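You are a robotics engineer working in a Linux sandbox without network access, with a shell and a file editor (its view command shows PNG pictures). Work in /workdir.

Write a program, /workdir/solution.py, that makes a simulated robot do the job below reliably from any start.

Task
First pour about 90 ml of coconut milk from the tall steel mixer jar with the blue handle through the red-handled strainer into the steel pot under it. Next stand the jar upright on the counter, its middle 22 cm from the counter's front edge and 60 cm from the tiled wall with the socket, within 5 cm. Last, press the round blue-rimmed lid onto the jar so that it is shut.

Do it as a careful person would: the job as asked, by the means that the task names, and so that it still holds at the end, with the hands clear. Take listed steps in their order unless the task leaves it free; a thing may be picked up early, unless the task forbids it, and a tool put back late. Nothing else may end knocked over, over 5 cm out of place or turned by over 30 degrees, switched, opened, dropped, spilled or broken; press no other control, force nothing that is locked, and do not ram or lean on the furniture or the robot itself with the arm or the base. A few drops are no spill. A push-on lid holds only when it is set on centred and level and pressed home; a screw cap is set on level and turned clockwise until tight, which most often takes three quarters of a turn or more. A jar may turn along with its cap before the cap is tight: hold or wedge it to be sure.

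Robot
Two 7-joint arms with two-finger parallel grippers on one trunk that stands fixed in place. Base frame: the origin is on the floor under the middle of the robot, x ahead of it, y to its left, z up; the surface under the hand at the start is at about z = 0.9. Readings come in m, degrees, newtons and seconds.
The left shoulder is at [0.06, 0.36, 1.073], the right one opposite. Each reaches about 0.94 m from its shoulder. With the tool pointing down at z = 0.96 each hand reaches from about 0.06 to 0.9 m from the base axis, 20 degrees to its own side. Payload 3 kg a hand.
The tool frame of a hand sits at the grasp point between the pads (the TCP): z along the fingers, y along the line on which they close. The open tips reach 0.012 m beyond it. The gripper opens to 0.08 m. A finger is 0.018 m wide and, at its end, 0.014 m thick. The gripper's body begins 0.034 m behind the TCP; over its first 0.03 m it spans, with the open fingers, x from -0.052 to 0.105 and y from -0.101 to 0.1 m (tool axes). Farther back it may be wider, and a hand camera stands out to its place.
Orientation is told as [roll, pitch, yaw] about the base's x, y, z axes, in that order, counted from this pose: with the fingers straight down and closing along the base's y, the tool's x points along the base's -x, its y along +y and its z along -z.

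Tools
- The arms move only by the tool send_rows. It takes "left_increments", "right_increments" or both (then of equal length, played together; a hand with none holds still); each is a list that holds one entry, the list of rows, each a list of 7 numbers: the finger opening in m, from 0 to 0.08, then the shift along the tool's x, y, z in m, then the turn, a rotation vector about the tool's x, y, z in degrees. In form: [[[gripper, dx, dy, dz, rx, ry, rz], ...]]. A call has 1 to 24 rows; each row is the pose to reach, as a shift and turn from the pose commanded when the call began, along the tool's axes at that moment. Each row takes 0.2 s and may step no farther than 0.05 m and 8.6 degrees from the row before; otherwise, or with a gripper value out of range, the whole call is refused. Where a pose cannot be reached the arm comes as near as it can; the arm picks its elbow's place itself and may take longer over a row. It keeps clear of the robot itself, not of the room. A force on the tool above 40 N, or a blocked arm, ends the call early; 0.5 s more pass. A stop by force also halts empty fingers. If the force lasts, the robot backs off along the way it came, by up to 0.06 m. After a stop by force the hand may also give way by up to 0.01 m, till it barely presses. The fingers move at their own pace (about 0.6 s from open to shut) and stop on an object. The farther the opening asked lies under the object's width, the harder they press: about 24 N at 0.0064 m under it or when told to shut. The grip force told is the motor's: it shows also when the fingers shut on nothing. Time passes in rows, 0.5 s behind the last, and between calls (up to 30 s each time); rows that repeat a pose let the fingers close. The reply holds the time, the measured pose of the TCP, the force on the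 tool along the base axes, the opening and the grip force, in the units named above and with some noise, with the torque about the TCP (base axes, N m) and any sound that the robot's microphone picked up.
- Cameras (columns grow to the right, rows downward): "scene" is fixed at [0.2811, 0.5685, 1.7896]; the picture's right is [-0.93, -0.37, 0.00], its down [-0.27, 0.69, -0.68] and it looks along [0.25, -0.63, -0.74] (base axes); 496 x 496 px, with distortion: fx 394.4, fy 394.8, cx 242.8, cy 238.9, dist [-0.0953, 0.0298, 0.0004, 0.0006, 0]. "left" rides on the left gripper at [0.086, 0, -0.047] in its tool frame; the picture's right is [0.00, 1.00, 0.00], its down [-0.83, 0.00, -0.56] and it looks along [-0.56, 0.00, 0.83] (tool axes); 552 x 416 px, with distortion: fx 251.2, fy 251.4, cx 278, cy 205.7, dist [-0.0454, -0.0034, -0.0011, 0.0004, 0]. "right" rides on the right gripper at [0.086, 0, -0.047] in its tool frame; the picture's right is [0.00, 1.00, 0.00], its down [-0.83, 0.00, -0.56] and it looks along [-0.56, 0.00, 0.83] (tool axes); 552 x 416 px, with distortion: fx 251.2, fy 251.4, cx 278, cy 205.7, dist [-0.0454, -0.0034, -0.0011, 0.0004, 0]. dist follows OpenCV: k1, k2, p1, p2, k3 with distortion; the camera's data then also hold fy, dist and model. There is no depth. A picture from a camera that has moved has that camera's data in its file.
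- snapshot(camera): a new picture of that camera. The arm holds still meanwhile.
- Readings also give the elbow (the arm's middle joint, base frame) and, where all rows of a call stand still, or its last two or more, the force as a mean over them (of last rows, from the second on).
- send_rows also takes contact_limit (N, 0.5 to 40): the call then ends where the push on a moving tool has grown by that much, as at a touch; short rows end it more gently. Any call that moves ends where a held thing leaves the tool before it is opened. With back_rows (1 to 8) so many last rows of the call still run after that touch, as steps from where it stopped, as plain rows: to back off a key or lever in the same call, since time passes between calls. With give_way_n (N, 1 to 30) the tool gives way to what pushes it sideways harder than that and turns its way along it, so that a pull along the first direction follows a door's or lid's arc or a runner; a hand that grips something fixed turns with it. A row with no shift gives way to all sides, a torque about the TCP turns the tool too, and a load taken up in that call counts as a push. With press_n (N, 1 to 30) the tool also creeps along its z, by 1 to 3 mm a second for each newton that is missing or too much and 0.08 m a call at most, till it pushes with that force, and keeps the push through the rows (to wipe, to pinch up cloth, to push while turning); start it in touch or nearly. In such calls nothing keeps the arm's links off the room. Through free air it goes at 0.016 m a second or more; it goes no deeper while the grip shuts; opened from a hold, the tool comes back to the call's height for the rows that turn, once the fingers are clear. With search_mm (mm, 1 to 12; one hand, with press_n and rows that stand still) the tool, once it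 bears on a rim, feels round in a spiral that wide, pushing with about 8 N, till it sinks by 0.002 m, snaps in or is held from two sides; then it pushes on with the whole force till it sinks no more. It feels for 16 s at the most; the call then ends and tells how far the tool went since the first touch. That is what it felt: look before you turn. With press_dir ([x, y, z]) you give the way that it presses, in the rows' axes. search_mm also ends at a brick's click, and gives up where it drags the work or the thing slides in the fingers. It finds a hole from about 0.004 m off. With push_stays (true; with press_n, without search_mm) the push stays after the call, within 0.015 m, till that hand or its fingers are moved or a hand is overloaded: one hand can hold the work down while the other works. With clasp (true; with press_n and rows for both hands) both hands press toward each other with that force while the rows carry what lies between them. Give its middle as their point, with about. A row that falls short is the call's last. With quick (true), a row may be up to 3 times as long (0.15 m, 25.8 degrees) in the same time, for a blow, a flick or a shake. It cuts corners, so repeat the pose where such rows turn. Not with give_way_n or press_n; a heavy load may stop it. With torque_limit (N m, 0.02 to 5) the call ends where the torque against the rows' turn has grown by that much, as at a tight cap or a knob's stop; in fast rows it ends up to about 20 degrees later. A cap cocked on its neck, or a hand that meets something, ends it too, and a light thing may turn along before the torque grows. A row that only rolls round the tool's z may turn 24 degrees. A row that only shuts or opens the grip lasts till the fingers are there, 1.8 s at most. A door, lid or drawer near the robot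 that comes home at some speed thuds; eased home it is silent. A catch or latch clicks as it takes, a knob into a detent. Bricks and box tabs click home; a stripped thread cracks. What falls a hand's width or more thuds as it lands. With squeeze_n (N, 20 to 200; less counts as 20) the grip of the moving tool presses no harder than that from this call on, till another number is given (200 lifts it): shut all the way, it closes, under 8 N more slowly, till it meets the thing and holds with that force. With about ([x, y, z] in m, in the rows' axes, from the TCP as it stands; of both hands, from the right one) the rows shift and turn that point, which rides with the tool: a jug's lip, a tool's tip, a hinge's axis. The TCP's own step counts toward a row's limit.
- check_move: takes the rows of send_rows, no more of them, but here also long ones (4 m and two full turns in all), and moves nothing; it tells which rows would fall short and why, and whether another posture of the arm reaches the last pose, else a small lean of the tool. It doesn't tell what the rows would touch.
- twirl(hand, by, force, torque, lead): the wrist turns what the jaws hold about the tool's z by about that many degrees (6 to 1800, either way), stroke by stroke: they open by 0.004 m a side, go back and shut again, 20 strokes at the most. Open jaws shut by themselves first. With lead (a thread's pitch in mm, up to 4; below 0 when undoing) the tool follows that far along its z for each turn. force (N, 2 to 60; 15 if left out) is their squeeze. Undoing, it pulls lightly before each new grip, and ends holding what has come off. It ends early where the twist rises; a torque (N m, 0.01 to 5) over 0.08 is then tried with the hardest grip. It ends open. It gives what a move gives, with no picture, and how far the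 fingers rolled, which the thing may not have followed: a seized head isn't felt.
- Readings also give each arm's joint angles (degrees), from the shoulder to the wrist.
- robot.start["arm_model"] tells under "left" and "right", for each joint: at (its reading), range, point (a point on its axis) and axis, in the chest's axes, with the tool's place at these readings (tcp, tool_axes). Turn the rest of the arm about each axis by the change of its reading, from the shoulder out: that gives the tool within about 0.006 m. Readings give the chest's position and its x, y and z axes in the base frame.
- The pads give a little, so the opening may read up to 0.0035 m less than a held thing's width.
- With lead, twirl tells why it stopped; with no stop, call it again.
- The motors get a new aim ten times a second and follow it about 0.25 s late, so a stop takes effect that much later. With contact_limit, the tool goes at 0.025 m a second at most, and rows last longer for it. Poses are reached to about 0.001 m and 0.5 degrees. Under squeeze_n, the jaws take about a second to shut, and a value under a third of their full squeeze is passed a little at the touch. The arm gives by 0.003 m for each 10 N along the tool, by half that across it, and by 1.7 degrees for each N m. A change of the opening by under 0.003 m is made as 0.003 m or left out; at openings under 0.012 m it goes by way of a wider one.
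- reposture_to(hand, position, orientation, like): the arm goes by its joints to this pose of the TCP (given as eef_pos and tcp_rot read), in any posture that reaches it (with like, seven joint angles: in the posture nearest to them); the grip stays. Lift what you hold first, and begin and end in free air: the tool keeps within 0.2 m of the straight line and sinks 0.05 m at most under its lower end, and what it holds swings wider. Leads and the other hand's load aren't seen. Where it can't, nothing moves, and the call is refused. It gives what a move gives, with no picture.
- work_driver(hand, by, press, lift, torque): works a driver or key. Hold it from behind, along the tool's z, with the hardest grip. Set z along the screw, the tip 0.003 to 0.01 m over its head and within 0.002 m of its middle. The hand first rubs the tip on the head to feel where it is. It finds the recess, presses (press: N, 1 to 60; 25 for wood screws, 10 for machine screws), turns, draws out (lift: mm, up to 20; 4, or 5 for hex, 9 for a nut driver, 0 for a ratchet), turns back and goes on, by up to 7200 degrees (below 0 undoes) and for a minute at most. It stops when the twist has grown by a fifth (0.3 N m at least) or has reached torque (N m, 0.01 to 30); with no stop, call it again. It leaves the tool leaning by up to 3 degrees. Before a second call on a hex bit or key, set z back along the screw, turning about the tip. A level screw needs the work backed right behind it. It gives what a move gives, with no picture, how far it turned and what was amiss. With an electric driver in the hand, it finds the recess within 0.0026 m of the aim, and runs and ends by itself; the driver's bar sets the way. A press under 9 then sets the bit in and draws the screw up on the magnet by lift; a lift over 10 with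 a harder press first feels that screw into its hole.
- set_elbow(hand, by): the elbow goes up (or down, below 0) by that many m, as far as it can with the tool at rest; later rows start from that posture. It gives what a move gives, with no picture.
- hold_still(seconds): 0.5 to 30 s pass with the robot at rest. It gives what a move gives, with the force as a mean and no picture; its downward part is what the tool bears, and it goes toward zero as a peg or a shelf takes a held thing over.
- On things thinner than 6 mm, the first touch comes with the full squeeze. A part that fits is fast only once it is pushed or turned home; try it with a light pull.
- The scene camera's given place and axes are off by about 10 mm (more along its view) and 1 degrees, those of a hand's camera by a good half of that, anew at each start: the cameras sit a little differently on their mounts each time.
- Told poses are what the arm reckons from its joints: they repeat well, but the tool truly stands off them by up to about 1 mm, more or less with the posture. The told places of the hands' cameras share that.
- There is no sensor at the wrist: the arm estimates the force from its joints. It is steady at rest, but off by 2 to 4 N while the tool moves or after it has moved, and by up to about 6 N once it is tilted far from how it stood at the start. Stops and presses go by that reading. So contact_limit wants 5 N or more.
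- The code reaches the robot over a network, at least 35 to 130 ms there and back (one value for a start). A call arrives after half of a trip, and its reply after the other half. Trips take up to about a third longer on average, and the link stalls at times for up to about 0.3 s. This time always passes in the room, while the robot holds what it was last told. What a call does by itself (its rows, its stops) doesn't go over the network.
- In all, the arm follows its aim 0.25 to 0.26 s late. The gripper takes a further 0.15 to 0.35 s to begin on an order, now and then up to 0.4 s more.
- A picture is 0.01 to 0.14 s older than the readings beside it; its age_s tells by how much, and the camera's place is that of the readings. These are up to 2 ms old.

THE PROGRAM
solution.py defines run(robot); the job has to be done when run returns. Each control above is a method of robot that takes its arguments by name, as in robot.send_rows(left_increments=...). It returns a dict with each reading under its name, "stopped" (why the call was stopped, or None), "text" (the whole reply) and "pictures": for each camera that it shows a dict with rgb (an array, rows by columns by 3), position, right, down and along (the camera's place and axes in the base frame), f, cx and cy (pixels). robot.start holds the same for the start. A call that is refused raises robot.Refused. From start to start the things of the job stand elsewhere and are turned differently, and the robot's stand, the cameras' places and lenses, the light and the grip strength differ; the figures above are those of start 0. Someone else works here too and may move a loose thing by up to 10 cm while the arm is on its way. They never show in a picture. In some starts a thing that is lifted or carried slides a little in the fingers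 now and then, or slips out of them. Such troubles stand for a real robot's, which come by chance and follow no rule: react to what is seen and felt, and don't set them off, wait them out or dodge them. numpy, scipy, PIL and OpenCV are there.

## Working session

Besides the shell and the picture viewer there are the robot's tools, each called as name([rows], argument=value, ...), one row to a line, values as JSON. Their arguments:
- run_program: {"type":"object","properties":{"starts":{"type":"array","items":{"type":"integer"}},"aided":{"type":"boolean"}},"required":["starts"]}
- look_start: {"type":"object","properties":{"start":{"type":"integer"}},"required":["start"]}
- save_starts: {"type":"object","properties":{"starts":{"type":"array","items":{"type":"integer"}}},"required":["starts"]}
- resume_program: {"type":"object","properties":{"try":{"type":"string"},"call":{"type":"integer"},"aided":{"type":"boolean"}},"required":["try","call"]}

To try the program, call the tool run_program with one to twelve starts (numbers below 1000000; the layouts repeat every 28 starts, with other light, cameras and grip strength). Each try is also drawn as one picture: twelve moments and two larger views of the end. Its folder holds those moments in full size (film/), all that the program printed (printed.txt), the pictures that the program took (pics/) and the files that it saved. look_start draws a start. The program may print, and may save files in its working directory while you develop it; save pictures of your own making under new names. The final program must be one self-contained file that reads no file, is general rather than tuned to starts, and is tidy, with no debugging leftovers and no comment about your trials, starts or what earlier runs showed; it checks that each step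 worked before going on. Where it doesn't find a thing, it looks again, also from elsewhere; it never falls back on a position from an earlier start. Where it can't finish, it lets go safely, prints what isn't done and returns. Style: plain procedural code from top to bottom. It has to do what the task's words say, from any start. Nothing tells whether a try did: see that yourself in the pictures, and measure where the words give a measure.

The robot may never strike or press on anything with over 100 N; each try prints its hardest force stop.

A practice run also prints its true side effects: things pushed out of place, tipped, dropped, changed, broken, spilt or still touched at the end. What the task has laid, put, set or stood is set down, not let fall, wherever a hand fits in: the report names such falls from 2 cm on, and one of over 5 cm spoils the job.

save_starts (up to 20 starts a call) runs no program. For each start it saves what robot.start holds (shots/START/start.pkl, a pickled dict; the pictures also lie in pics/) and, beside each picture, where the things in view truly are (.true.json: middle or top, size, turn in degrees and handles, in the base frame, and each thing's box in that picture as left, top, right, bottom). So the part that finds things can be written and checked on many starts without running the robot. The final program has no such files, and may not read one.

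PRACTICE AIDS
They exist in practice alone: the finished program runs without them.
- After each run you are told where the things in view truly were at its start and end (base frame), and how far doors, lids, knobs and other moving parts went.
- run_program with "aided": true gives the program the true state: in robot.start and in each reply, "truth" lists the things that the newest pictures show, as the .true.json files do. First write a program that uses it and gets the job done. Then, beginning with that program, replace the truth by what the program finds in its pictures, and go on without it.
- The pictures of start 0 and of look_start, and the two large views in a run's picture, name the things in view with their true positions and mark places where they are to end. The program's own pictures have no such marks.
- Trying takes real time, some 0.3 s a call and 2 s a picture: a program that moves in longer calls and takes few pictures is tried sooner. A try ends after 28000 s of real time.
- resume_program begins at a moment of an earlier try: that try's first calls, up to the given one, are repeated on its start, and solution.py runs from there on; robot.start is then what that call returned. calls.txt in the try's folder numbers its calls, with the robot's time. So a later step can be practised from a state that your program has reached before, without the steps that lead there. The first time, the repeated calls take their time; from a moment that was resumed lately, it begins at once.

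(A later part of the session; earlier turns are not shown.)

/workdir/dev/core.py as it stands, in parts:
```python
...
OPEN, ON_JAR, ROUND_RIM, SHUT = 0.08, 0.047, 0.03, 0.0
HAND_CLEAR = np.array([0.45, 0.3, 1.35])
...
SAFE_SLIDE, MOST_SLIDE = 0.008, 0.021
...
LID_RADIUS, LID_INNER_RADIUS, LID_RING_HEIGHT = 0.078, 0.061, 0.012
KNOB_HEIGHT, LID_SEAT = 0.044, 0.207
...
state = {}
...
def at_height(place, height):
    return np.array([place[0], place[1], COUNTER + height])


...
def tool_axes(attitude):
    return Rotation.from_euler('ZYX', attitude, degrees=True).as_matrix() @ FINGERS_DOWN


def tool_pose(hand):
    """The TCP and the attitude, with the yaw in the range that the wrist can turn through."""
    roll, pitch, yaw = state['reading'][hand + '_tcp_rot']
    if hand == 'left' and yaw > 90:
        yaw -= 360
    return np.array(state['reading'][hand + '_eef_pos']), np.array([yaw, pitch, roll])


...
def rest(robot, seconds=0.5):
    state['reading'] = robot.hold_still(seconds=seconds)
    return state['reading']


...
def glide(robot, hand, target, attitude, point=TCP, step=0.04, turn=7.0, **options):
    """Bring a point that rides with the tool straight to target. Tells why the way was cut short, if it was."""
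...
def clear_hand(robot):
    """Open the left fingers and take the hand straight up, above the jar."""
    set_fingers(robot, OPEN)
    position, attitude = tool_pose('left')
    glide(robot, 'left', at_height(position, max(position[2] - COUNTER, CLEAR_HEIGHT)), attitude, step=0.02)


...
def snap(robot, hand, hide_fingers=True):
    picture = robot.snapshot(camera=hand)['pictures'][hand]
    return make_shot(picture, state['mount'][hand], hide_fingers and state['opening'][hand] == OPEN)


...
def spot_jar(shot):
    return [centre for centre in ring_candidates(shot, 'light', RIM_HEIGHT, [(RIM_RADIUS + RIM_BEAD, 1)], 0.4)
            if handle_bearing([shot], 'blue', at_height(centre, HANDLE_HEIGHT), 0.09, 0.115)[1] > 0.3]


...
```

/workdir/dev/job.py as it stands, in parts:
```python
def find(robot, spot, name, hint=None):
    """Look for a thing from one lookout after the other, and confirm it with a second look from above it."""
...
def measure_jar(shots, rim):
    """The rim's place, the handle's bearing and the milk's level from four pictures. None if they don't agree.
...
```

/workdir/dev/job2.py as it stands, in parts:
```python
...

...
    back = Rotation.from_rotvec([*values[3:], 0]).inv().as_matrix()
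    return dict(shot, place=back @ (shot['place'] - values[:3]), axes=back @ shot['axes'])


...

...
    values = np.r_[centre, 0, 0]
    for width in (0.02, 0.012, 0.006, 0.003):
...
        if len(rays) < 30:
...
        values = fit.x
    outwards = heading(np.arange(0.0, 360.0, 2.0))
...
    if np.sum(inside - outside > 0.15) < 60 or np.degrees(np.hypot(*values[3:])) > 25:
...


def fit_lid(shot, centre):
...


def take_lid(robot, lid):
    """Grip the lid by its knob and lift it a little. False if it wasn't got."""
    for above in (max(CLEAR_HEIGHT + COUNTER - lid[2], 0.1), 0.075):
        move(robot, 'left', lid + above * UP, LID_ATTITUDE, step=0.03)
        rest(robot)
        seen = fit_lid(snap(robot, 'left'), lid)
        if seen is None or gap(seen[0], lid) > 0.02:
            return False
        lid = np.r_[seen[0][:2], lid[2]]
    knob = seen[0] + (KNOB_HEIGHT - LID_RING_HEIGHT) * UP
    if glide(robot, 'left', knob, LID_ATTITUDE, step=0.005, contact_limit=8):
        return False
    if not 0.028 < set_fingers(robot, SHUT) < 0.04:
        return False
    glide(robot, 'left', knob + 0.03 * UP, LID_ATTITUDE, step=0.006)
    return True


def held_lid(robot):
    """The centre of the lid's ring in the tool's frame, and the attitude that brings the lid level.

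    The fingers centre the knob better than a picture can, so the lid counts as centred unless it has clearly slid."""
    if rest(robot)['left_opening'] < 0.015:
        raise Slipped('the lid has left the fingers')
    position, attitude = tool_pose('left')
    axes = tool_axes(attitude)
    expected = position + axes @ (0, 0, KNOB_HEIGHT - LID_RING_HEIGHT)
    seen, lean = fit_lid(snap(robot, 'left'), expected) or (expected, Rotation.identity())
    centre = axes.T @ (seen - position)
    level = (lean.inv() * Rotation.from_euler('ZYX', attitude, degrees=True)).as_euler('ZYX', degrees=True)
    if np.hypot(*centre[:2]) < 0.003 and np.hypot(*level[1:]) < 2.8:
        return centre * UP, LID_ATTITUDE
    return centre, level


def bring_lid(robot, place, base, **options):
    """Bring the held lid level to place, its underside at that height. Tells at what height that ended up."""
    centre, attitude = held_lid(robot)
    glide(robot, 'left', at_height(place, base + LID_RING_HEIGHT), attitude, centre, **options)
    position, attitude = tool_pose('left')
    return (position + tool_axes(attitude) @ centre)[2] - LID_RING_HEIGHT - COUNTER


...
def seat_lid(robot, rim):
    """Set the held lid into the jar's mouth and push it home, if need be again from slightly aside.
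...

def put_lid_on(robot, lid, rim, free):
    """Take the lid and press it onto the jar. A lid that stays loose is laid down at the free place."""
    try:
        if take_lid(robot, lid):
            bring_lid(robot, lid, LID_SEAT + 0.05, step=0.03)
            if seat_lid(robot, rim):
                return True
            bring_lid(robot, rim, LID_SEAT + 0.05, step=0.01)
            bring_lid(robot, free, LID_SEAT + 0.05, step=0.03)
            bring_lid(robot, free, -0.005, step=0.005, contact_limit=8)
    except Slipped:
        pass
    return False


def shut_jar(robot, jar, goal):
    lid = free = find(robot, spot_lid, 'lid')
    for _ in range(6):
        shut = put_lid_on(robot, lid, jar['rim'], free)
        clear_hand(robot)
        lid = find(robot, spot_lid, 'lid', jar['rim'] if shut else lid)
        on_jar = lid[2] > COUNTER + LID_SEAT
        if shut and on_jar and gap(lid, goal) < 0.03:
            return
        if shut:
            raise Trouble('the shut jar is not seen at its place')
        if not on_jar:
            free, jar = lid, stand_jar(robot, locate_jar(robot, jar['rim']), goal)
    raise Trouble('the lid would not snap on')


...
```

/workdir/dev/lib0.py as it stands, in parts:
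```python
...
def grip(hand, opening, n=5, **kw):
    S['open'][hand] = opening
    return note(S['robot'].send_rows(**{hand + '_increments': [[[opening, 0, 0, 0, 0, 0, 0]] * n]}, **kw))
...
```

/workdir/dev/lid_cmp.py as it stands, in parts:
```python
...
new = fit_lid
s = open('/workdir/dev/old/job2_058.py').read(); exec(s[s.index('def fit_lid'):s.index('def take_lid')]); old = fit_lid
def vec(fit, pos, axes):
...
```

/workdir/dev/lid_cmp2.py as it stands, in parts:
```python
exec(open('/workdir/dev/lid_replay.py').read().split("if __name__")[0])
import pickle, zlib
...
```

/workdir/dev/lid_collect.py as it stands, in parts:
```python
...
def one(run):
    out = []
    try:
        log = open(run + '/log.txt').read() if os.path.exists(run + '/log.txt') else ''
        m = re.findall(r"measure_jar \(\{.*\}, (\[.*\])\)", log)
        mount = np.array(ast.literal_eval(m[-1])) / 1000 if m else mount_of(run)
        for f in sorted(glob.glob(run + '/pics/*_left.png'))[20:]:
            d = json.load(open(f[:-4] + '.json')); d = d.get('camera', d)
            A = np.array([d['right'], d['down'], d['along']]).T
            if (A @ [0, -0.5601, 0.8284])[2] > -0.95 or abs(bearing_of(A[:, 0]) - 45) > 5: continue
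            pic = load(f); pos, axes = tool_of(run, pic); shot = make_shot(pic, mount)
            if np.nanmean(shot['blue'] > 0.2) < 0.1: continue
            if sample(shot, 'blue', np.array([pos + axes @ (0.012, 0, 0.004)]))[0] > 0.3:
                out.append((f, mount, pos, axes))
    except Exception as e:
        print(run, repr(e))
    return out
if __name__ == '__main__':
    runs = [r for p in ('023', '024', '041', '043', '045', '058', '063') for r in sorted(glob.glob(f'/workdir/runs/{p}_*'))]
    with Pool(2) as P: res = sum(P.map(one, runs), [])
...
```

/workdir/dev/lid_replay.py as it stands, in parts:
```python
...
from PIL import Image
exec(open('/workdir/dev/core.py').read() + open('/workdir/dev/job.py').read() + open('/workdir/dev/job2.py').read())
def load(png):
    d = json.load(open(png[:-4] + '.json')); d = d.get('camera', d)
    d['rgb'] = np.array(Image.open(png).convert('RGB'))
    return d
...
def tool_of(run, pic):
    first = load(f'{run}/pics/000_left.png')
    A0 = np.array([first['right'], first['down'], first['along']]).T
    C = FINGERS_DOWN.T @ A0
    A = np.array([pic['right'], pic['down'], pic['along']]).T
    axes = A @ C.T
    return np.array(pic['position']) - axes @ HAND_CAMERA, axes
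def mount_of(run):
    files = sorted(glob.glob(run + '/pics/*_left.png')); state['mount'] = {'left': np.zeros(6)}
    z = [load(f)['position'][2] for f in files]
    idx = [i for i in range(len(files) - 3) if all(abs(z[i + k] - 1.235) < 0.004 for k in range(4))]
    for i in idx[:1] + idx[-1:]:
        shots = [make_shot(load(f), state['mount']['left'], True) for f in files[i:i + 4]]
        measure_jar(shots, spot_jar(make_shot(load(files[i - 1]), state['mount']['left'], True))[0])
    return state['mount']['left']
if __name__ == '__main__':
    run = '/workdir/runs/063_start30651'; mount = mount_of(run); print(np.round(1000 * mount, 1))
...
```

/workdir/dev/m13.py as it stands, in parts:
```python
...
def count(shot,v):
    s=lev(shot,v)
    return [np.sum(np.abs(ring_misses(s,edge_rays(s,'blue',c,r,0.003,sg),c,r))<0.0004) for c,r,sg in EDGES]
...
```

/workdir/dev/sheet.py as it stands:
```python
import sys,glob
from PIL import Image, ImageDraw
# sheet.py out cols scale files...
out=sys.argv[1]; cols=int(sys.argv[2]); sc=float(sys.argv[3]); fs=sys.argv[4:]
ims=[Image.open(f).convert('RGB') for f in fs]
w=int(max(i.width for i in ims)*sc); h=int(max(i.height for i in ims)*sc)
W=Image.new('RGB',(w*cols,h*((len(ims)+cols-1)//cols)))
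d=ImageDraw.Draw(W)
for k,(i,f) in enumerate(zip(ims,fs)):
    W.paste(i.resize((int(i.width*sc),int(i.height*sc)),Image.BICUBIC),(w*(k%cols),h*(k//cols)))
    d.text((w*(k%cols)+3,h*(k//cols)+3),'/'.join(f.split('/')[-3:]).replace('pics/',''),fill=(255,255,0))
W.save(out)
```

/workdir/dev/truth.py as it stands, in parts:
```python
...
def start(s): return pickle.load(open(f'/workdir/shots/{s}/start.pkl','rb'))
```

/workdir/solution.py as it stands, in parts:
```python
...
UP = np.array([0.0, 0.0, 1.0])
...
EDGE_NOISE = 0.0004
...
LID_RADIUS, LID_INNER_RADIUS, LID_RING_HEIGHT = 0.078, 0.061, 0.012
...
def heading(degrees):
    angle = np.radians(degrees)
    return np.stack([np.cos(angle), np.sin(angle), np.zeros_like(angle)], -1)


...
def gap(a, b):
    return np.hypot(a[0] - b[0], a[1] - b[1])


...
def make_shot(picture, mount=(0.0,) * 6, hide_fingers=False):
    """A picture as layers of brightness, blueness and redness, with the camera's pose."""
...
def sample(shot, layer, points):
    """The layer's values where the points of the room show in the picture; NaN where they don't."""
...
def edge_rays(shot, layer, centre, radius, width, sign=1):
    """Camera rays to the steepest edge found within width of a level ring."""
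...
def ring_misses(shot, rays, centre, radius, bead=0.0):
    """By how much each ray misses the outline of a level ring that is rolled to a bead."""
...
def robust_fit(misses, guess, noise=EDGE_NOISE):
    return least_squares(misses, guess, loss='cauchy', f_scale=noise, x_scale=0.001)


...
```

View /workdir/pics/s.png

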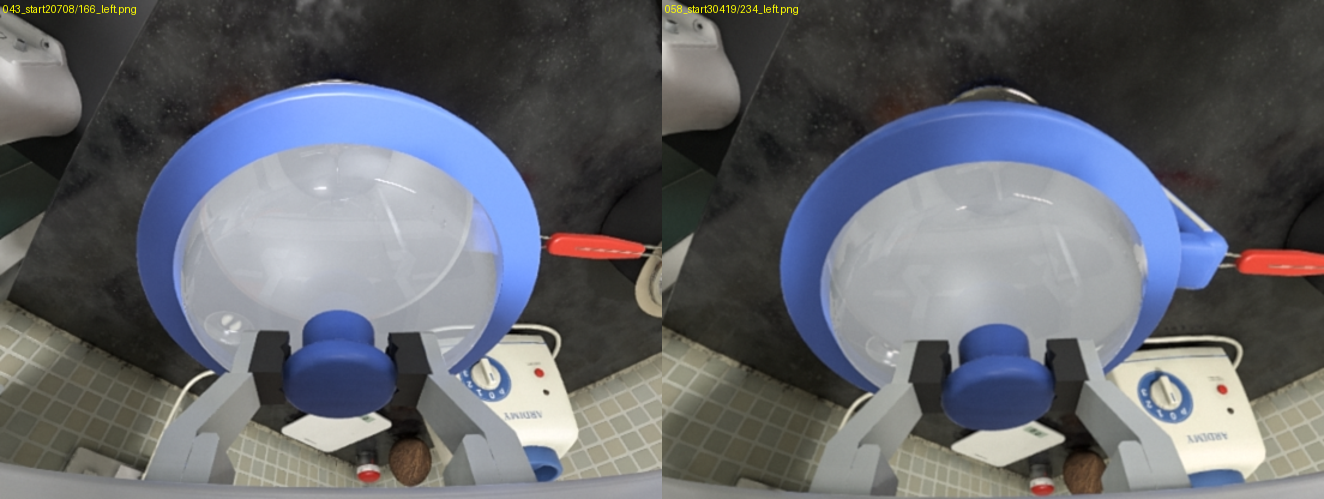

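```bash
cd /workdir; md5sum solution.py dev/old/solution_063.py; python - <<'EOF'
p='/workdir/dev/job2.py'; s=open(p).read()
a=s.index("def fit_lid"); b=s.index("def take_lid")
s=s[:a]+'''def levelled(shot, values):
    """The shot in the frame of a ring with that centre and lean (x, y, z and a rotation vector's x and y)."""
    back = Rotation.from_rotvec([*values[3:], 0]).inv().as_matrix()
    return dict(shot, place=back @ (shot['place'] - values[:3]), axes=back @ shot['axes'])


def fit_ring(shot, centre):
    """The centre and lean of the lid's ring near centre, and how many points of its outline fit.

    A steeply leaning ring can have the same outline as a level one, so such a fit doesn't count."""
    values = np.r_[centre, 0, 0]
    for width in (0.02, 0.012, 0.006, 0.003):
        rays = edge_rays(levelled(shot, values), 'blue', np.zeros(3), LID_RADIUS, width)
        if len(rays) < 30:
            return values, 0
        fit = robust_fit(lambda guess: ring_misses(levelled(shot, guess), rays, np.zeros(3), LID_RADIUS), values)
        values = fit.x
    outwards = heading(np.arange(0.0, 360.0, 2.0))
    inside, outside = (sample(levelled(shot, values), 'blue', (LID_RADIUS + by) * outwards) for by in (-0.002, 0.002))
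    if np.sum(inside - outside > 0.15) < 60 or np.degrees(np.hypot(*values[3:])) > 25:
        return values, 0
    return values, np.sum(np.abs(fit.fun) < EDGE_NOISE)


def fit_lid(shot, centre):
    """The centre and the lean (a rotation) of the lid's ring, there or a little lower. None if it isn't there."""
    values, fitting = max((fit_ring(shot, centre - sunk * UP) for sunk in np.arange(0.0, 0.02, 0.004)),
                          key=lambda fit: fit[1])
    return (values[:3], Rotation.from_rotvec([*values[3:], 0])) if fitting > 40 else None


'''+s[b:]
open(p,'w').write(s)
EOF
python dev/lid_replay.py
cat > dev/lid_take.py <<'EOF'
# the lid on the counter, before the grip: new fit against the old one and against the lid's true place
exec(open('/workdir/dev/lid_replay.py').read().split("if __name__")[0])
import re, ast, time
from multiprocessing import Pool
new = fit_lid
s = open('/workdir/dev/old/job2_058.py').read(); exec(s[s.index('def fit_lid'):s.index('def take_lid')]); old = fit_lid
def one(run):
    log = open(run + '/log.txt').read()
    m = re.findall(r"measure_jar \(\{.*\}, (\[.*\])\)", log); l = re.findall(r"find \('lid', (\[.*\])\)", log)
    if not l: return []
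    mount, lid = np.array(ast.literal_eval(m[-1])) / 1000, np.array(ast.literal_eval(l[0])); out = []
    for f in sorted(glob.glob(run + '/pics/*_left.png'))[20:]:
        d = json.load(open(f[:-4] + '.json')); d = d.get('camera', d)
        pos, axes = tool_of(run, d) if gap(d['position'], lid) < 0.1 else (None, None)
        if pos is None or gap(pos, lid) > 0.006 or axes[2, 2] > -0.99 or min(abs(pos[2] - 1.2), abs(pos[2] - lid[2] - 0.075)) > 0.002: continue
        shot = make_shot(load(f), mount, True); a = old(shot, lid)
        if a is None or abs(a[0][2] - lid[2]) > 0.03: continue
        t = time.process_time(); b = new(shot, lid)
        out.append(np.r_[pos[2], 1000 * (b[0] - a[0]) if b else [np.nan] * 3, 1000 * (a[0][2] - 0.912), time.process_time() - t])
    return out
if __name__ == '__main__':
    with Pool(2) as P: r = np.array(sum(P.map(one, [x for p in ('024', '041', '043', '058') for x in sorted(glob.glob(f'/workdir/runs/{p}_*'))]), []))
    for name, v in (('far', r[r[:, 0] > 1.1]), ('near', r[r[:, 0] < 1.1])):
        print(name, len(v), 'None', np.isnan(v[:, 1]).sum(), 'max |new-old| mm', np.round(np.nanmax(np.abs(v[:, 1:4]), 0), 2), 'z err', np.round([v[:, 4].min(), v[:, 4].max()], 1), 'cpu %.2f s' % v[:, 5].max())
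EOF
python dev/lid_take.py
```

```text
d3a4b291514fa14b1d24b274d3fcba7a  solution.py
d3a4b291514fa14b1d24b274d3fcba7a  dev/old/solution_063.py
[-5.1 -1.4 17.4  6.7  1.6 -3.1]
200 (array([-1.6,  0. , 31.7]), array([-0.1, -0.4,  0. ]))
203 (array([-0.8, -1.5, 44.3]), array([-0.7, -0. ,  0. ]))
207 (array([ 1.8, -3. , 36.3]), array([18.7, 16.3,  0. ]))
211 Nonemultiprocessing.pool.RemoteTraceback: 
"""
Traceback (most recent call last):
  File "/workdir/dev/lid_take.py", line 8, in one
    log = open(run + '/log.txt').read()
          ~~~~^^^^^^^^^^^^^^^^^^
FileNotFoundError: [Errno 2] No such file or directory: '/workdir/runs/024_start4027/log.txt'
"""

The above exception was the direct cause of the following exception:

Traceback (most recent call last):
  File "/workdir/dev/lid_take.py", line 22, in <module>
    with Pool(2) as P: r = np.array(sum(P.map(one, [x for p in ('024', '041', '043', '058') for x in sorted(glob.glob(f'/workdir/runs/{p}_*'))]), []))
                                        ~~~~~^^^^^^^^^^^^^^^^^^^^^^^^^^^^^^^^^^^^^^^^^^^^^^^^^^^^^^^^^^^^^^^^^^^^^^^^^^^^^^^^^^^^^^^^^^^^^^^^^^^
FileNotFoundError: [Errno 2] No such file or directory: '/workdir/runs/024_start4027/log.txt'
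```

```bash
cd /workdir; sed -n 78,100p runs/063_start30448/calls.txt | tr '\n' ';'; ls runs/063_start30448/pics/*_left.png | tail -12 | xargs -n1 basename | tr '\n' ' '; python dev/sheet.py pics/s2.png 4 0.7 $(ls runs/063_start30448/pics/*_left.png | tail -11 | head -8)
```

```text
78 109.6 s snapshot;79 111.3 s send_rows;80 112.1 s send_rows;81 117.5 s send_rows;82 118.7 s send_rows;83 119.8 s hold_still;84 119.9 s snapshot;85 121.1 s send_rows;86 123.7 s send_rows;87 124.8 s hold_still;88 124.9 s snapshot;89 126.9 s send_rows;90 128.9 s send_rows;91 129.0 s snapshot;92 130.6 s send_rows;93 132.6 s send_rows;94 133.3 s send_rows;95 135.9 s send_rows;96 137.0 s hold_still;97 137.1 s snapshot;98 139.4 s send_rows;99 140.5 s hold_still;100 140.6 s snapshot;094_left.png 101_left.png 106_left.png 109_left.png 116_left.png 120_left.png 126_left.png 129_left.png 132_left.png 136_left.png 139_left.png 143_left.png 
```

View /workdir/pics/s2.png

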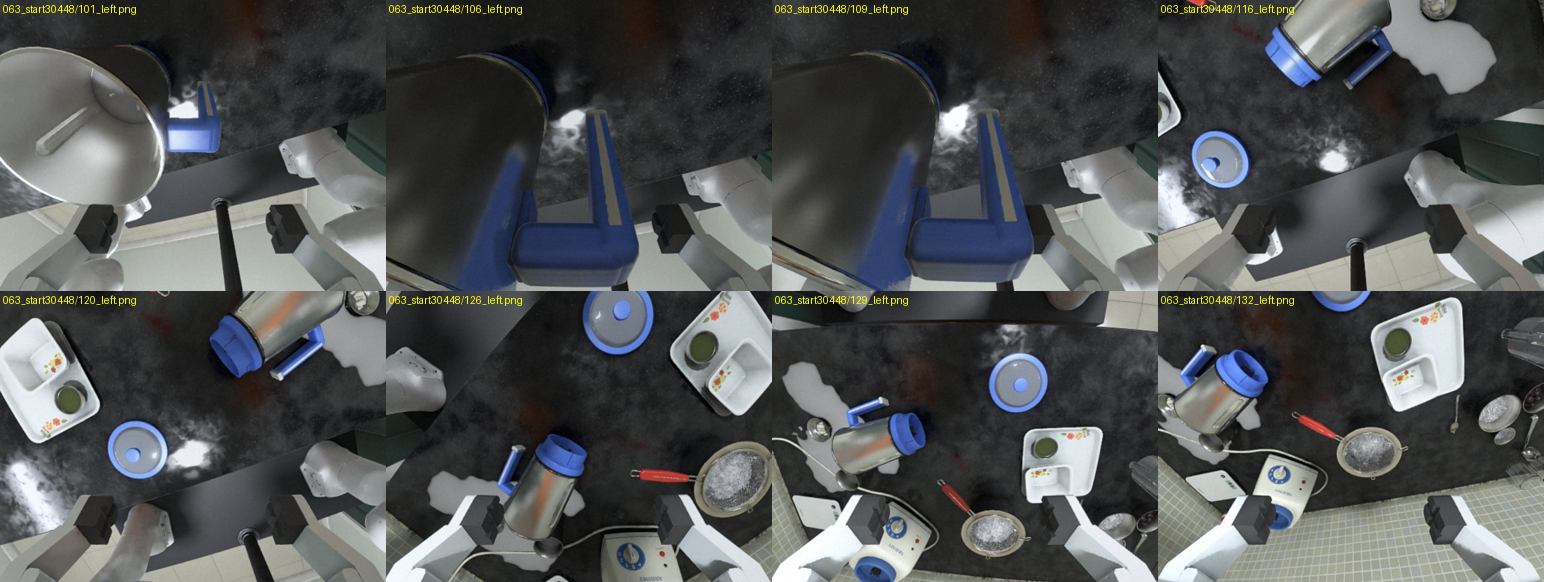

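```bash
cd /workdir; sed -i "s|    log = open(run + '/log.txt').read()|    log = open(run + '/log.txt').read() if glob.glob(run + '/log.txt') else ''|" dev/lid_take.py; python dev/lid_take.py
python - <<'EOF'
exec(open('/workdir/dev/lid_replay.py').read().split("if __name__")[0])
run='/workdir/runs/063_start30651'
files=[f for f in sorted(glob.glob(run+'/pics/*_left.png')) if int(f[-12:-9])<200]; state['mount']={'left':np.zeros(6)}
z=[load(f)['position'][2] for f in files]
for i in [i for i in range(len(files)-3) if all(abs(z[i+k]-1.235)<0.004 for k in range(4))]:
    j=measure_jar([make_shot(load(f),state['mount']['left'],True) for f in files[i:i+4]], spot_jar(make_shot(load(files[i-1]),state['mount']['left'],True))[0])
    print(files[i][-12:], j, state['mount']['left'])
open('/workdir/dev/resume_lid.py','w').write('''
def run(robot):
    state.update(reading=robot.start, opening={'left': SHUT, 'right': OPEN}, mount={'left': np.array(%r), 'right': np.zeros(6)})
    rim = np.array(%r)
    try:
        seat_lid(robot, rim)
    except Slipped:
        pass
    clear_hand(robot)
    find(robot, spot_lid, 'lid', rim)
''' % (state['mount']['left'].tolist(), j['rim'].tolist()))
EOF
cat dev/core.py dev/job.py dev/job2.py dev/debug.py dev/resume_lid.py > solution.py
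```

```text
far 17 None 0 max |new-old| mm [0. 0. 0.] z err [ 6. 10.] cpu 0.18 s
near 17 None 0 max |new-old| mm [0. 0. 0.] z err [-0.4  1. ] cpu 0.41 s
021_left.png {'rim': array([ 0.40394742, -0.09910681,  1.1135    ]), 'bearing': np.float64(1.1695755557258272), 'level': np.float64(0.056707336539254916)} [-0.00522352 -0.00143061  0.01734084  0.00813226  0.00249547 -0.0026272 ]
060_left.png {'rim': array([ 0.40390095, -0.09921371,  1.1135    ]), 'bearing': np.float64(0.6899456698842011), 'level': np.float64(0.057632094757526564)} [-0.00496035 -0.00154455  0.01733096  0.00736304  0.00083558 -0.00209246]Traceback (most recent call last):
  File "<stdin>", line 6, in <module>
IndexError: list index out of range
cat: dev/resume_lid.py: No such file or directory
```

resume_program(try="063_start30651", call=171)

```text
start 30651: the program crashed; ended at 239 s after 0 calls; force stops 0; side effects: jar/cap is still touched; picture: runs/064_start30651/film.png
truly, at the start (base frame, m): mixer jar middle [0.429, -0.1, 1.008], turned 0.0 degrees; steel pot middle [0.813, 0.061, 0.95], turned -90.0 degrees; black granite counter top [0.7, 0.0, 0.9], turned -90.0 degrees; chilli paste bowl middle [0.535, 0.197, 0.918], turned -90.0 degrees; mixer jar lid middle [0.36, 0.1, 0.925], turned -90.0 degrees
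truly, at the end (base frame, m): mixer jar middle [0.441, -0.188, 1.008], turned 40.0 degrees; steel pot middle [0.813, 0.061, 0.95], turned -90.0 degrees; black granite counter top [0.7, 0.0, 0.9], turned -90.0 degrees; mixer jar lid middle [0.361, 0.1, 0.955], turned -89.0 degrees; chilli paste bowl middle [0.535, 0.197, 0.918], turned -90.0 degrees; square plate middle [0.596, 0.256, 0.908], turned -85.0 degrees; mixer plug middle [0.56, -0.773, 1.11], turned -180.0 degrees; peeled garlic clove middle [0.51, -0.528, 0.908]; garlic bowl middle [0.52, -0.53, 0.912], turned -90.0 degrees; square bowl middle [0.641, 0.217, 0.932], turned -78.0 degrees; peeled garlic clove middle [0.53, -0.531, 0.908]; steel tumbler middle [0.644, -0.387, 0.953], turned -90.0 degrees; strainer middle [0.747, 0.006, 0.976], turned -139.0 degrees
truly, parts that move: mixer speed dial turns from 0 (shut) to 105 (open) degrees: -0 at the start, -0 to -0 on the way, -0 at the end; mixer reset button slides from 0 (shut) to 3 (open) mm: -0 at the start, -0 to -0 on the way, -0 at the end; mixer coupler turns from 0 (shut) to 360 (open) degrees: -0 at the start, -0 to -0 on the way, -0 at the end
Traceback (most recent call last):
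  File "solution.py", line 884, in run
    scenes=[make_shot(robot.start['pictures']['scene'])])
                      ~~~~~~~~~~~~~~~~~~~~~~~^^^^^^^^^
KeyError: 'scene'
```

```bash
cd /workdir; python - <<'EOF'
exec(open('/workdir/dev/lid_replay.py').read().split("if __name__")[0])
run='/workdir/runs/063_start30651'
files=[f for f in sorted(glob.glob(run+'/pics/*_left.png')) if int(f[-12:-9])<200]; state['mount']={'left':np.array([-0.00496,-0.00154,0.01733,0.00736,0.00084,-0.00209])}
z=[load(f)['position'][2] for f in files]
i=[i for i in range(len(files)-3) if all(abs(z[i+k]-1.235)<0.004 for k in range(4))][-1]
j=measure_jar([make_shot(load(f),state['mount']['left'],True) for f in files[i:i+4]], np.array([0.422,-0.204,1.1135]))
print(files[i][-12:], j, state['mount']['left'])
open('/workdir/dev/resume_lid.py','w').write('''
def run(robot):
    state.update(reading=robot.start, opening={'left': SHUT, 'right': OPEN}, mount={'left': np.array(%r), 'right': np.zeros(6)})
    rim = np.array(%r)
    try:
        bring_lid(robot, (0.36, 0.1), LID_SEAT + 0.05, step=0.03)
        seat_lid(robot, rim)
    except Slipped:
        pass
    clear_hand(robot)
    find(robot, spot_lid, 'lid', rim)
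''' % (state['mount']['left'].tolist(), j['rim'].tolist()))
EOF
cat dev/core.py dev/job.py dev/job2.py dev/debug.py dev/resume_lid.py > solution.py; tail -12 solution.py
```

```text
171_left.png {'rim': array([ 0.42184769, -0.20262135,  1.1135    ]), 'bearing': np.float64(38.709463520167446), 'level': np.float64(0.046491892313142984)} [-0.00487829 -0.0014105   0.01723608  0.00545586  0.00031931 -0.00179282]
    _wrap(_name)

def run(robot):
    state.update(reading=robot.start, opening={'left': SHUT, 'right': OPEN}, mount={'left': np.array([-0.004878293547583873, -0.0014105030703517182, 0.017236075816674516, 0.005455862793152754, 0.00031930943691564574, -0.0017928219441350286]), 'right': np.zeros(6)})
    rim = np.array([0.4218476857100509, -0.20262135420083444, 1.1135])
    try:
        bring_lid(robot, (0.36, 0.1), LID_SEAT + 0.05, step=0.03)
        seat_lid(robot, rim)
    except Slipped:
        pass
    clear_hand(robot)
    find(robot, spot_lid, 'lid', rim)
```

resume_program(try="063_start30651", call=171)

```text
start 30651: the program ran to its end; ended at 274 s after 30 calls; force stops 0; side effects: none; picture: runs/065_start30651/film.png
truly, at the start (base frame, m): mixer jar middle [0.429, -0.1, 1.008], turned 0.0 degrees; steel pot middle [0.813, 0.061, 0.95], turned -90.0 degrees; black granite counter top [0.7, 0.0, 0.9], turned -90.0 degrees; chilli paste bowl middle [0.535, 0.197, 0.918], turned -90.0 degrees; mixer jar lid middle [0.36, 0.1, 0.925], turned -90.0 degrees
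truly, at the end (base frame, m): mixer jar middle [0.441, -0.188, 1.008], turned 40.0 degrees; steel pot middle [0.813, 0.061, 0.95], turned -90.0 degrees; black granite counter top [0.7, 0.0, 0.9], turned -90.0 degrees; mixer plug middle [0.56, -0.773, 1.11], turned -180.0 degrees; peeled garlic clove middle [0.51, -0.528, 0.908]; garlic bowl middle [0.52, -0.53, 0.912], turned -90.0 degrees; peeled garlic clove middle [0.53, -0.531, 0.908]; mixer jar lid middle [0.297, -0.121, 0.925], turned 53.0 degrees; top right counter unit drawer middle [0.453, -0.545, 0.779], slid to 0.0 (shut 0.0, open 0.475); steel tumbler middle [0.644, -0.387, 0.953], turned -90.0 degrees
truly, parts that move: socket switch turns from -8 (shut) to 8 (open) degrees: 8 at the start, 8 to 8 on the way, 8 at the end; top right counter unit drawer slides from 0 (shut) to 475 (open) mm: 0 at the start, 0 to 0 on the way, 0 at the end
```

```bash
cd /workdir; cut -c1-200 runs/065_start30651/log.txt
```

```text
240 fit_lid [[0.3605, 0.1004, 0.9413], [-0.4, -0.5, 0.0]]
240 held_lid [[-0.0, 0.0, 0.0324], [-45.0, 0.0, 0.0]]
242 bring_lid 0.2573
243 fit_lid [[0.3591, 0.0989, 1.1562], [-0.8, -0.3, 0.0]]
243 held_lid [[-0.0, -0.0, 0.0453], [-45.0, 0.0, 0.0]]
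245 send ('stopped in row 7 (left hand): the held thing left the tool; the commanded pose is now the measured one', 'thud', [0.3952, -0.0717, 1.2087], 0.0, [])
245 bring_lid 0.2514
246 held_lid RAISED Slipped('the lid has left the fingers')
246 bring_lid RAISED Slipped('the lid has left the fingers')
246 lifted_load RAISED Slipped('the lid has left the fingers')
246 seat_lid RAISED Slipped('the lid has left the fingers')
274 find ('lid', [0.298, -0.126, 0.912])
```

```bash
cd /workdir; python - <<'EOF'
p='/workdir/dev/job2.py'; s=open(p).read()
a=s.index("def put_lid_on"); b=s.index("def shut_jar")
s=s[:a]+'''def put_lid_on(robot, lid, rim, free):
    """Take the lid and press it onto the jar.

    A lid that slides as it is lifted, or stays loose on the jar, is laid down at the free place for the next grip."""
    try:
        if take_lid(robot, lid):
            bring_lid(robot, lid, LID_SEAT + 0.05, step=0.03)
            if held_lid(robot)[0][2] < KNOB_HEIGHT - LID_RING_HEIGHT + SAFE_SLIDE:
                if seat_lid(robot, rim):
                    return True
                bring_lid(robot, rim, LID_SEAT + 0.05, step=0.01)
            if gap(tool_pose('left')[0], free) > 0.02:
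                bring_lid(robot, free, LID_SEAT + 0.05, step=0.03)
            bring_lid(robot, free, 0.03, step=0.02)
            bring_lid(robot, free, -0.005, step=0.005, contact_limit=8)
    except Slipped:
        pass
    return False


'''+s[b:]
open(p,'w').write(s)
s=open('/workdir/dev/resume_lid.py').read()
s=s[:s.index("    try:")]+'''    global find, take_lid
    real_find, real_take = find, take_lid
    def find(*a):
        globals()['find'] = real_find
        return np.array([0.36, 0.1, 0.912])
    def take_lid(*a):
        globals()['take_lid'] = real_take
        return True
    rest(robot)
    position, attitude = tool_pose('left')
    shot, back = snap(robot, 'left'), tool_axes(attitude).T
    state['camera on tool'] = {'place': back @ (shot['place'] - position), 'axes': back @ shot['axes']}
    robot.start['left_joint angles'] = [5.4, -5.6, 8.3, 98.2, 0.8, 87.3, 13.6]
    shut_jar(robot, {'rim': rim, 'bearing': 38.7}, at_height(rim, 0))
    glide(robot, 'left', HAND_CLEAR, np.zeros(3))
'''
open('/workdir/dev/resume_lid.py','w').write(s)
EOF
cat dev/core.py dev/job.py dev/job2.py dev/debug.py dev/resume_lid.py > solution.py; python -c "import ast;ast.parse(open('solution.py').read());print('ok')"
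```

```text
ok
```

resume_program(try="063_start30651", call=171)

```text
start 30651: the program ran to its end; ended at 326 s after 66 calls; force stops 0; side effects: none; picture: runs/066_start30651/film.png
truly, at the start (base frame, m): mixer jar middle [0.429, -0.1, 1.008], turned 0.0 degrees; steel pot middle [0.813, 0.061, 0.95], turned -90.0 degrees; black granite counter top [0.7, 0.0, 0.9], turned -90.0 degrees; chilli paste bowl middle [0.535, 0.197, 0.918], turned -90.0 degrees; mixer jar lid middle [0.36, 0.1, 0.925], turned -90.0 degrees
truly, at the end (base frame, m): mixer jar middle [0.441, -0.188, 1.008], turned 40.0 degrees; steel pot middle [0.813, 0.061, 0.95], turned -90.0 degrees; black granite counter top [0.7, 0.0, 0.9], turned -90.0 degrees; socket switch middle [0.482, -0.78, 1.109], turned to 8.0 degrees (shut -8.0, open 8.0); mixer plug middle [0.56, -0.773, 1.11], turned -180.0 degrees; peeled garlic clove middle [0.51, -0.528, 0.908]; garlic bowl middle [0.52, -0.53, 0.912], turned -90.0 degrees; peeled garlic clove middle [0.53, -0.531, 0.908]; mixer jar lid middle [0.422, -0.204, 1.132], turned -90.0 degrees; steel tumbler middle [0.644, -0.387, 0.953], turned -90.0 degrees
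truly, parts that move: socket switch turns from -8 (shut) to 8 (open) degrees: 8 at the start, 8 to 8 on the way, 8 at the end; mixer speed dial turns from 0 (shut) to 105 (open) degrees: -0 at the start, -0 to -0 on the way, -0 at the end
```

```bash
cd /workdir; grep -v fit_lid runs/066_start30651/log.txt | cut -c1-200
```

```text
241 held_lid [[-0.0, 0.0, 0.0324], [-45.0, 0.0, 0.0]]
242 send ('stopped in row 4 (left hand): the held thing left the tool; the commanded pose is now the measured one', None, [0.3601, 0.1007, 1.0732], 0.0, [])
242 bring_lid 0.1288
244 held_lid RAISED Slipped('the lid has left the fingers')
250 find ('lid', [0.37, 0.114, 0.912])
253 find ('upright jar', [0.422, -0.202, 1.1135])
268 measure_jar ({'rim': [0.42212, -0.2028, 1.1135], 'bearing': 38.7795, 'level': 0.04678}, [-5.1, -2.1, 17.1, 2.5, 1.4, -1.3])
287 take_lid True
288 held_lid [[-0.0, -0.0, 0.0319], [-45.0, 0.0, 0.0]]
291 bring_lid 0.2572
292 held_lid [[-0.0012, 0.0016, 0.0325], [-44.9101, -0.0235, -3.8708]]
293 held_lid [[-0.0012, 0.0016, 0.0326], [-44.9082, -0.079, -3.9256]]
297 bring_lid 0.2584
298 held_lid [[-0.0006, 0.004, 0.0321], [-45.2043, 0.7614, -4.9506]]
301 bring_lid 0.2191
302 held_lid [[-0.001, 0.004, 0.0319], [-45.3011, 0.5372, -4.8954]]
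303 bring_lid 0.2249
304 lifted_load 2.0
306 held_lid [[-0.0004, 0.0041, 0.0316], [-45.2977, 0.3656, -4.8987]]
307 bring_lid 0.2247
308 held_lid [[-0.0005, 0.0041, 0.0317], [-45.2998, 0.4174, -4.8636]]
311 send ("stopped in row 11 (left hand): the force on the tool changed by as much as was asked; the commanded pose now lies on the row's line, as far along as the tool got", None, [0.4207, -0.2033, 1
311 bring_lid 0.2081
313 send (None, None, [0.4209, -0.2031, 1.1511], 0.0334, ['press_n', 'press_dir'])
316 send (None, 'snap', [0.4206, -0.2025, 1.1503], 0.0334, ['press_n', 'press_dir'])
316 seat_lid True
320 glide ('the pose is out of reach', [0.4208, -0.2026, 1.2], [-45.3, -0.1, -4.9], [[0.421, -0.204, 1.185], [-45.3, 0.6, -4.8]], [-84.3, -31.9, 121.9, 71.7, 31.4, 91.0, -3.2])
323 find ('lid', [0.42, -0.204, 1.119])
```

```bash
cd /workdir; python - <<'EOF'
s=open('/workdir/dev/resume_lid.py').read()
a=s.index("    rest(robot)\n"); b=s.index("    robot.start['left_joint")
open('/workdir/dev/resume_lid.py','w').write(s[:a]+s[b:])
EOF
cat dev/core.py dev/job.py dev/job2.py dev/debug.py dev/resume_lid.py > solution.py; python -c "import ast;ast.parse(open('solution.py').read());print('ok')"
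```

```text
ok
```

resume_program(try="063_start30651", call=171)

```text
start 30651: the program crashed; ended at 348 s after 78 calls; force stops 0; side effects: none; picture: runs/067_start30651/film.png
truly, at the start (base frame, m): mixer jar middle [0.429, -0.1, 1.008], turned 0.0 degrees; steel pot middle [0.813, 0.061, 0.95], turned -90.0 degrees; black granite counter top [0.7, 0.0, 0.9], turned -90.0 degrees; chilli paste bowl middle [0.535, 0.197, 0.918], turned -90.0 degrees; mixer jar lid middle [0.36, 0.1, 0.925], turned -90.0 degrees
truly, at the end (base frame, m): mixer jar middle [0.441, -0.188, 1.008], turned 40.0 degrees; steel pot middle [0.813, 0.061, 0.95], turned -90.0 degrees; black granite counter top [0.7, 0.0, 0.9], turned -90.0 degrees; mixer plug middle [0.56, -0.773, 1.11], turned -180.0 degrees; peeled garlic clove middle [0.51, -0.528, 0.908]; garlic bowl middle [0.52, -0.53, 0.912], turned -90.0 degrees; peeled garlic clove middle [0.53, -0.531, 0.908]; steel tumbler middle [0.644, -0.387, 0.953], turned -90.0 degrees
truly, parts that move: socket switch turns from -8 (shut) to 8 (open) degrees: 8 at the start, 8 to 8 on the way, 8 at the end; mixer speed dial turns from 0 (shut) to 105 (open) degrees: -0 at the start, -0 to -0 on the way, -0 at the end
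Traceback (most recent call last):
  File "solution.py", line 955, in run
    shut_jar(robot, {'rim': rim, 'bearing': 38.7}, at_height(rim, 0))
    ~~~~~~~~^^^^^^^^^^^^^^^^^^^^^^^^^^^^^^^^^^^^^^^^^^^^^^^^^^^^^^^^^
  File "solution.py", line 864, in shut_jar
    lid = find(robot, spot_lid, 'lid', jar['rim'] if shut else lid)
  File "solution.py", line 924, in outer
    out = inner(*a, **k)
  File "solution.py", line 330, in find
    raise Trouble('the %s is nowhere to be seen' % name)
<run_path>.Trouble: the lid is nowhere to be seen
```

```bash
cd /workdir; grep -v fit_lid runs/067_start30651/log.txt | cut -c1-200
```

```text
240 held_lid [[-0.0, 0.0, 0.0324], [-45.0, 0.0, 0.0]]
242 bring_lid 0.2565
243 held_lid [[-0.0, -0.0, 0.045], [-45.0, 0.0, 0.0]]
244 held_lid [[-0.0, -0.0, 0.0451], [-45.0, 0.0, 0.0]]
247 bring_lid 0.0308
248 held_lid [[-0.0, 0.0, 0.0447], [-45.0, 0.0, 0.0]]
251 send ("stopped in row 8 (left hand): the force on the tool changed by as much as was asked; the commanded pose now lies on the row's line, as far along as the tool got", None, [0.3599, 0.0994, 0.9
251 bring_lid -0.001
260 find ('lid', [0.36, 0.1, 0.912])
263 find ('upright jar', [0.422, -0.202, 1.1135])
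279 measure_jar ({'rim': [0.42199, -0.20252, 1.1135], 'bearing': 38.73139, 'level': 0.04656}, [-5.2, -1.5, 17.1, 4.8, 1.4, -2.8])
297 take_lid True
298 held_lid [[-0.0, -0.0, 0.0318], [-45.0, 0.0, 0.0]]
301 send ('stopped in row 8 (left hand): the held thing left the tool; the commanded pose is now the measured one', 'thud', [0.3599, 0.101, 1.2009], 0.0, [])
301 bring_lid 0.2571
302 held_lid RAISED Slipped('the lid has left the fingers')
348 find RAISED Trouble('the lid is nowhere to be seen')
```

```bash
cd /workdir; python dev/sheet.py pics/s.png 4 0.7 $(ls runs/067_start30651/pics/*_left.png | tail -12 | head -7) $(ls runs/067_start30651/film/*.png | tail -1)
```

```text
(no output)
```

View /workdir/pics/s.png

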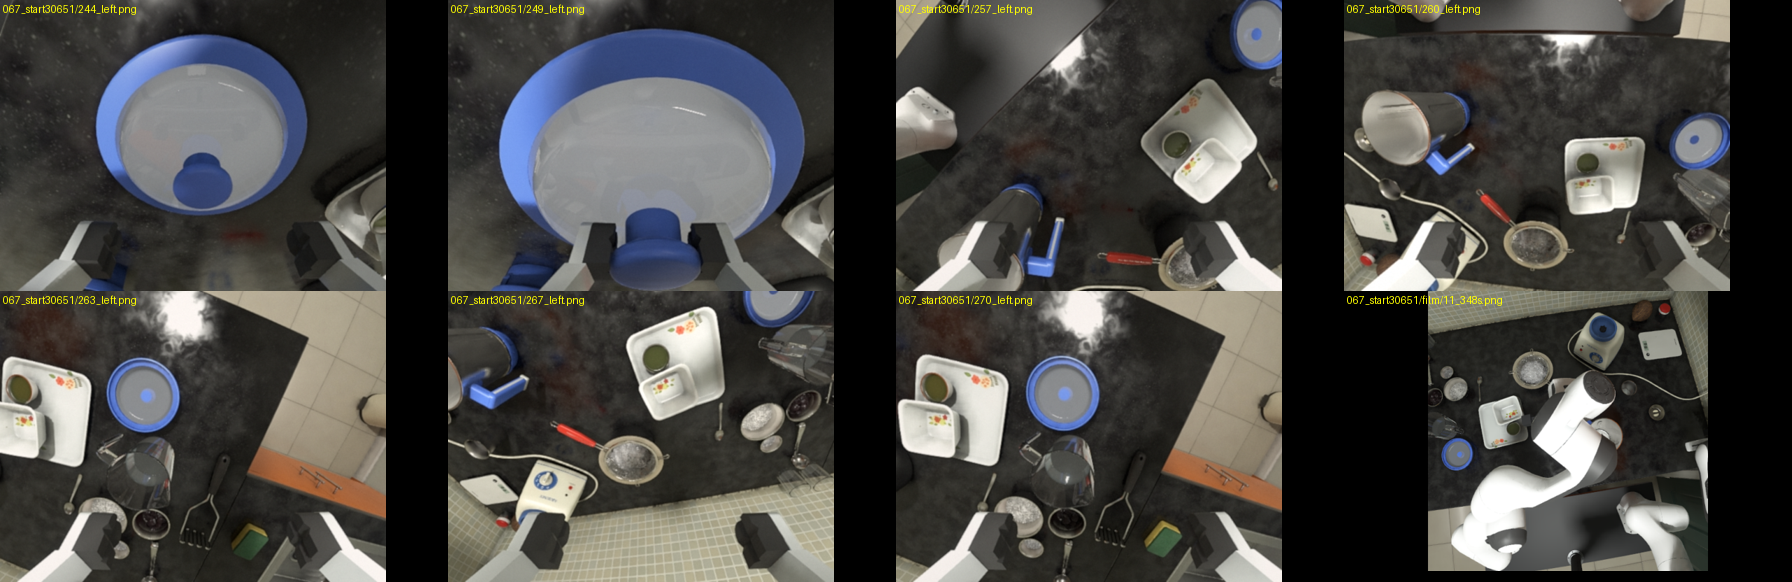

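```bash
cd /workdir; sed -i "s/find(robot, spot_lid, 'lid'/find(robot, spot_lid, 'upright lid'/" dev/job2.py
cat dev/core.py dev/job.py dev/job2.py > solution.py; cp solution.py dev/old/solution_068.py; cp solution.py /tmp/sol.py
awk 'length>120{print FILENAME": "FNR}' solution.py; python - <<'EOF'
import ast,re,builtins
s=open('/workdir/solution.py').read(); t=ast.parse(s)
names=[n.name for n in t.body if isinstance(n,(ast.FunctionDef,ast.ClassDef))]+[x.id for n in t.body if isinstance(n,ast.Assign) for tg in n.targets for x in ast.walk(tg) if isinstance(x,ast.Name)]
print('unused:',[n for n in names if len(re.findall(r'\b'+n+r'\b',s))<2], len(s.splitlines()))
bound={x.id for x in ast.walk(t) if isinstance(x,ast.Name) and isinstance(x.ctx,ast.Store)}|{x.arg for x in ast.walk(t) if isinstance(x,ast.arg)}|{x.name for x in ast.walk(t) if isinstance(x,(ast.FunctionDef,ast.ClassDef,ast.ExceptHandler))}|{(x.asname or x.name) for x in ast.walk(t) if isinstance(x,ast.alias)}|set(dir(builtins))
print('undefined:',{x.id for x in ast.walk(t) if isinstance(x,ast.Name)}-bound)
EOF
grep -n "open(\|print(" solution.py; md5sum solution.py
```

```text
unused: ['run'] 906
undefined: set()
716:            print('About %.0f ml of the milk seem to have been spilt.' % gone)
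905:        print('Not done: %s (%s).' % (', '.join(to_do), trouble))
9b547c9ae6419de2eefe886f4b2c9f92  solution.py
```

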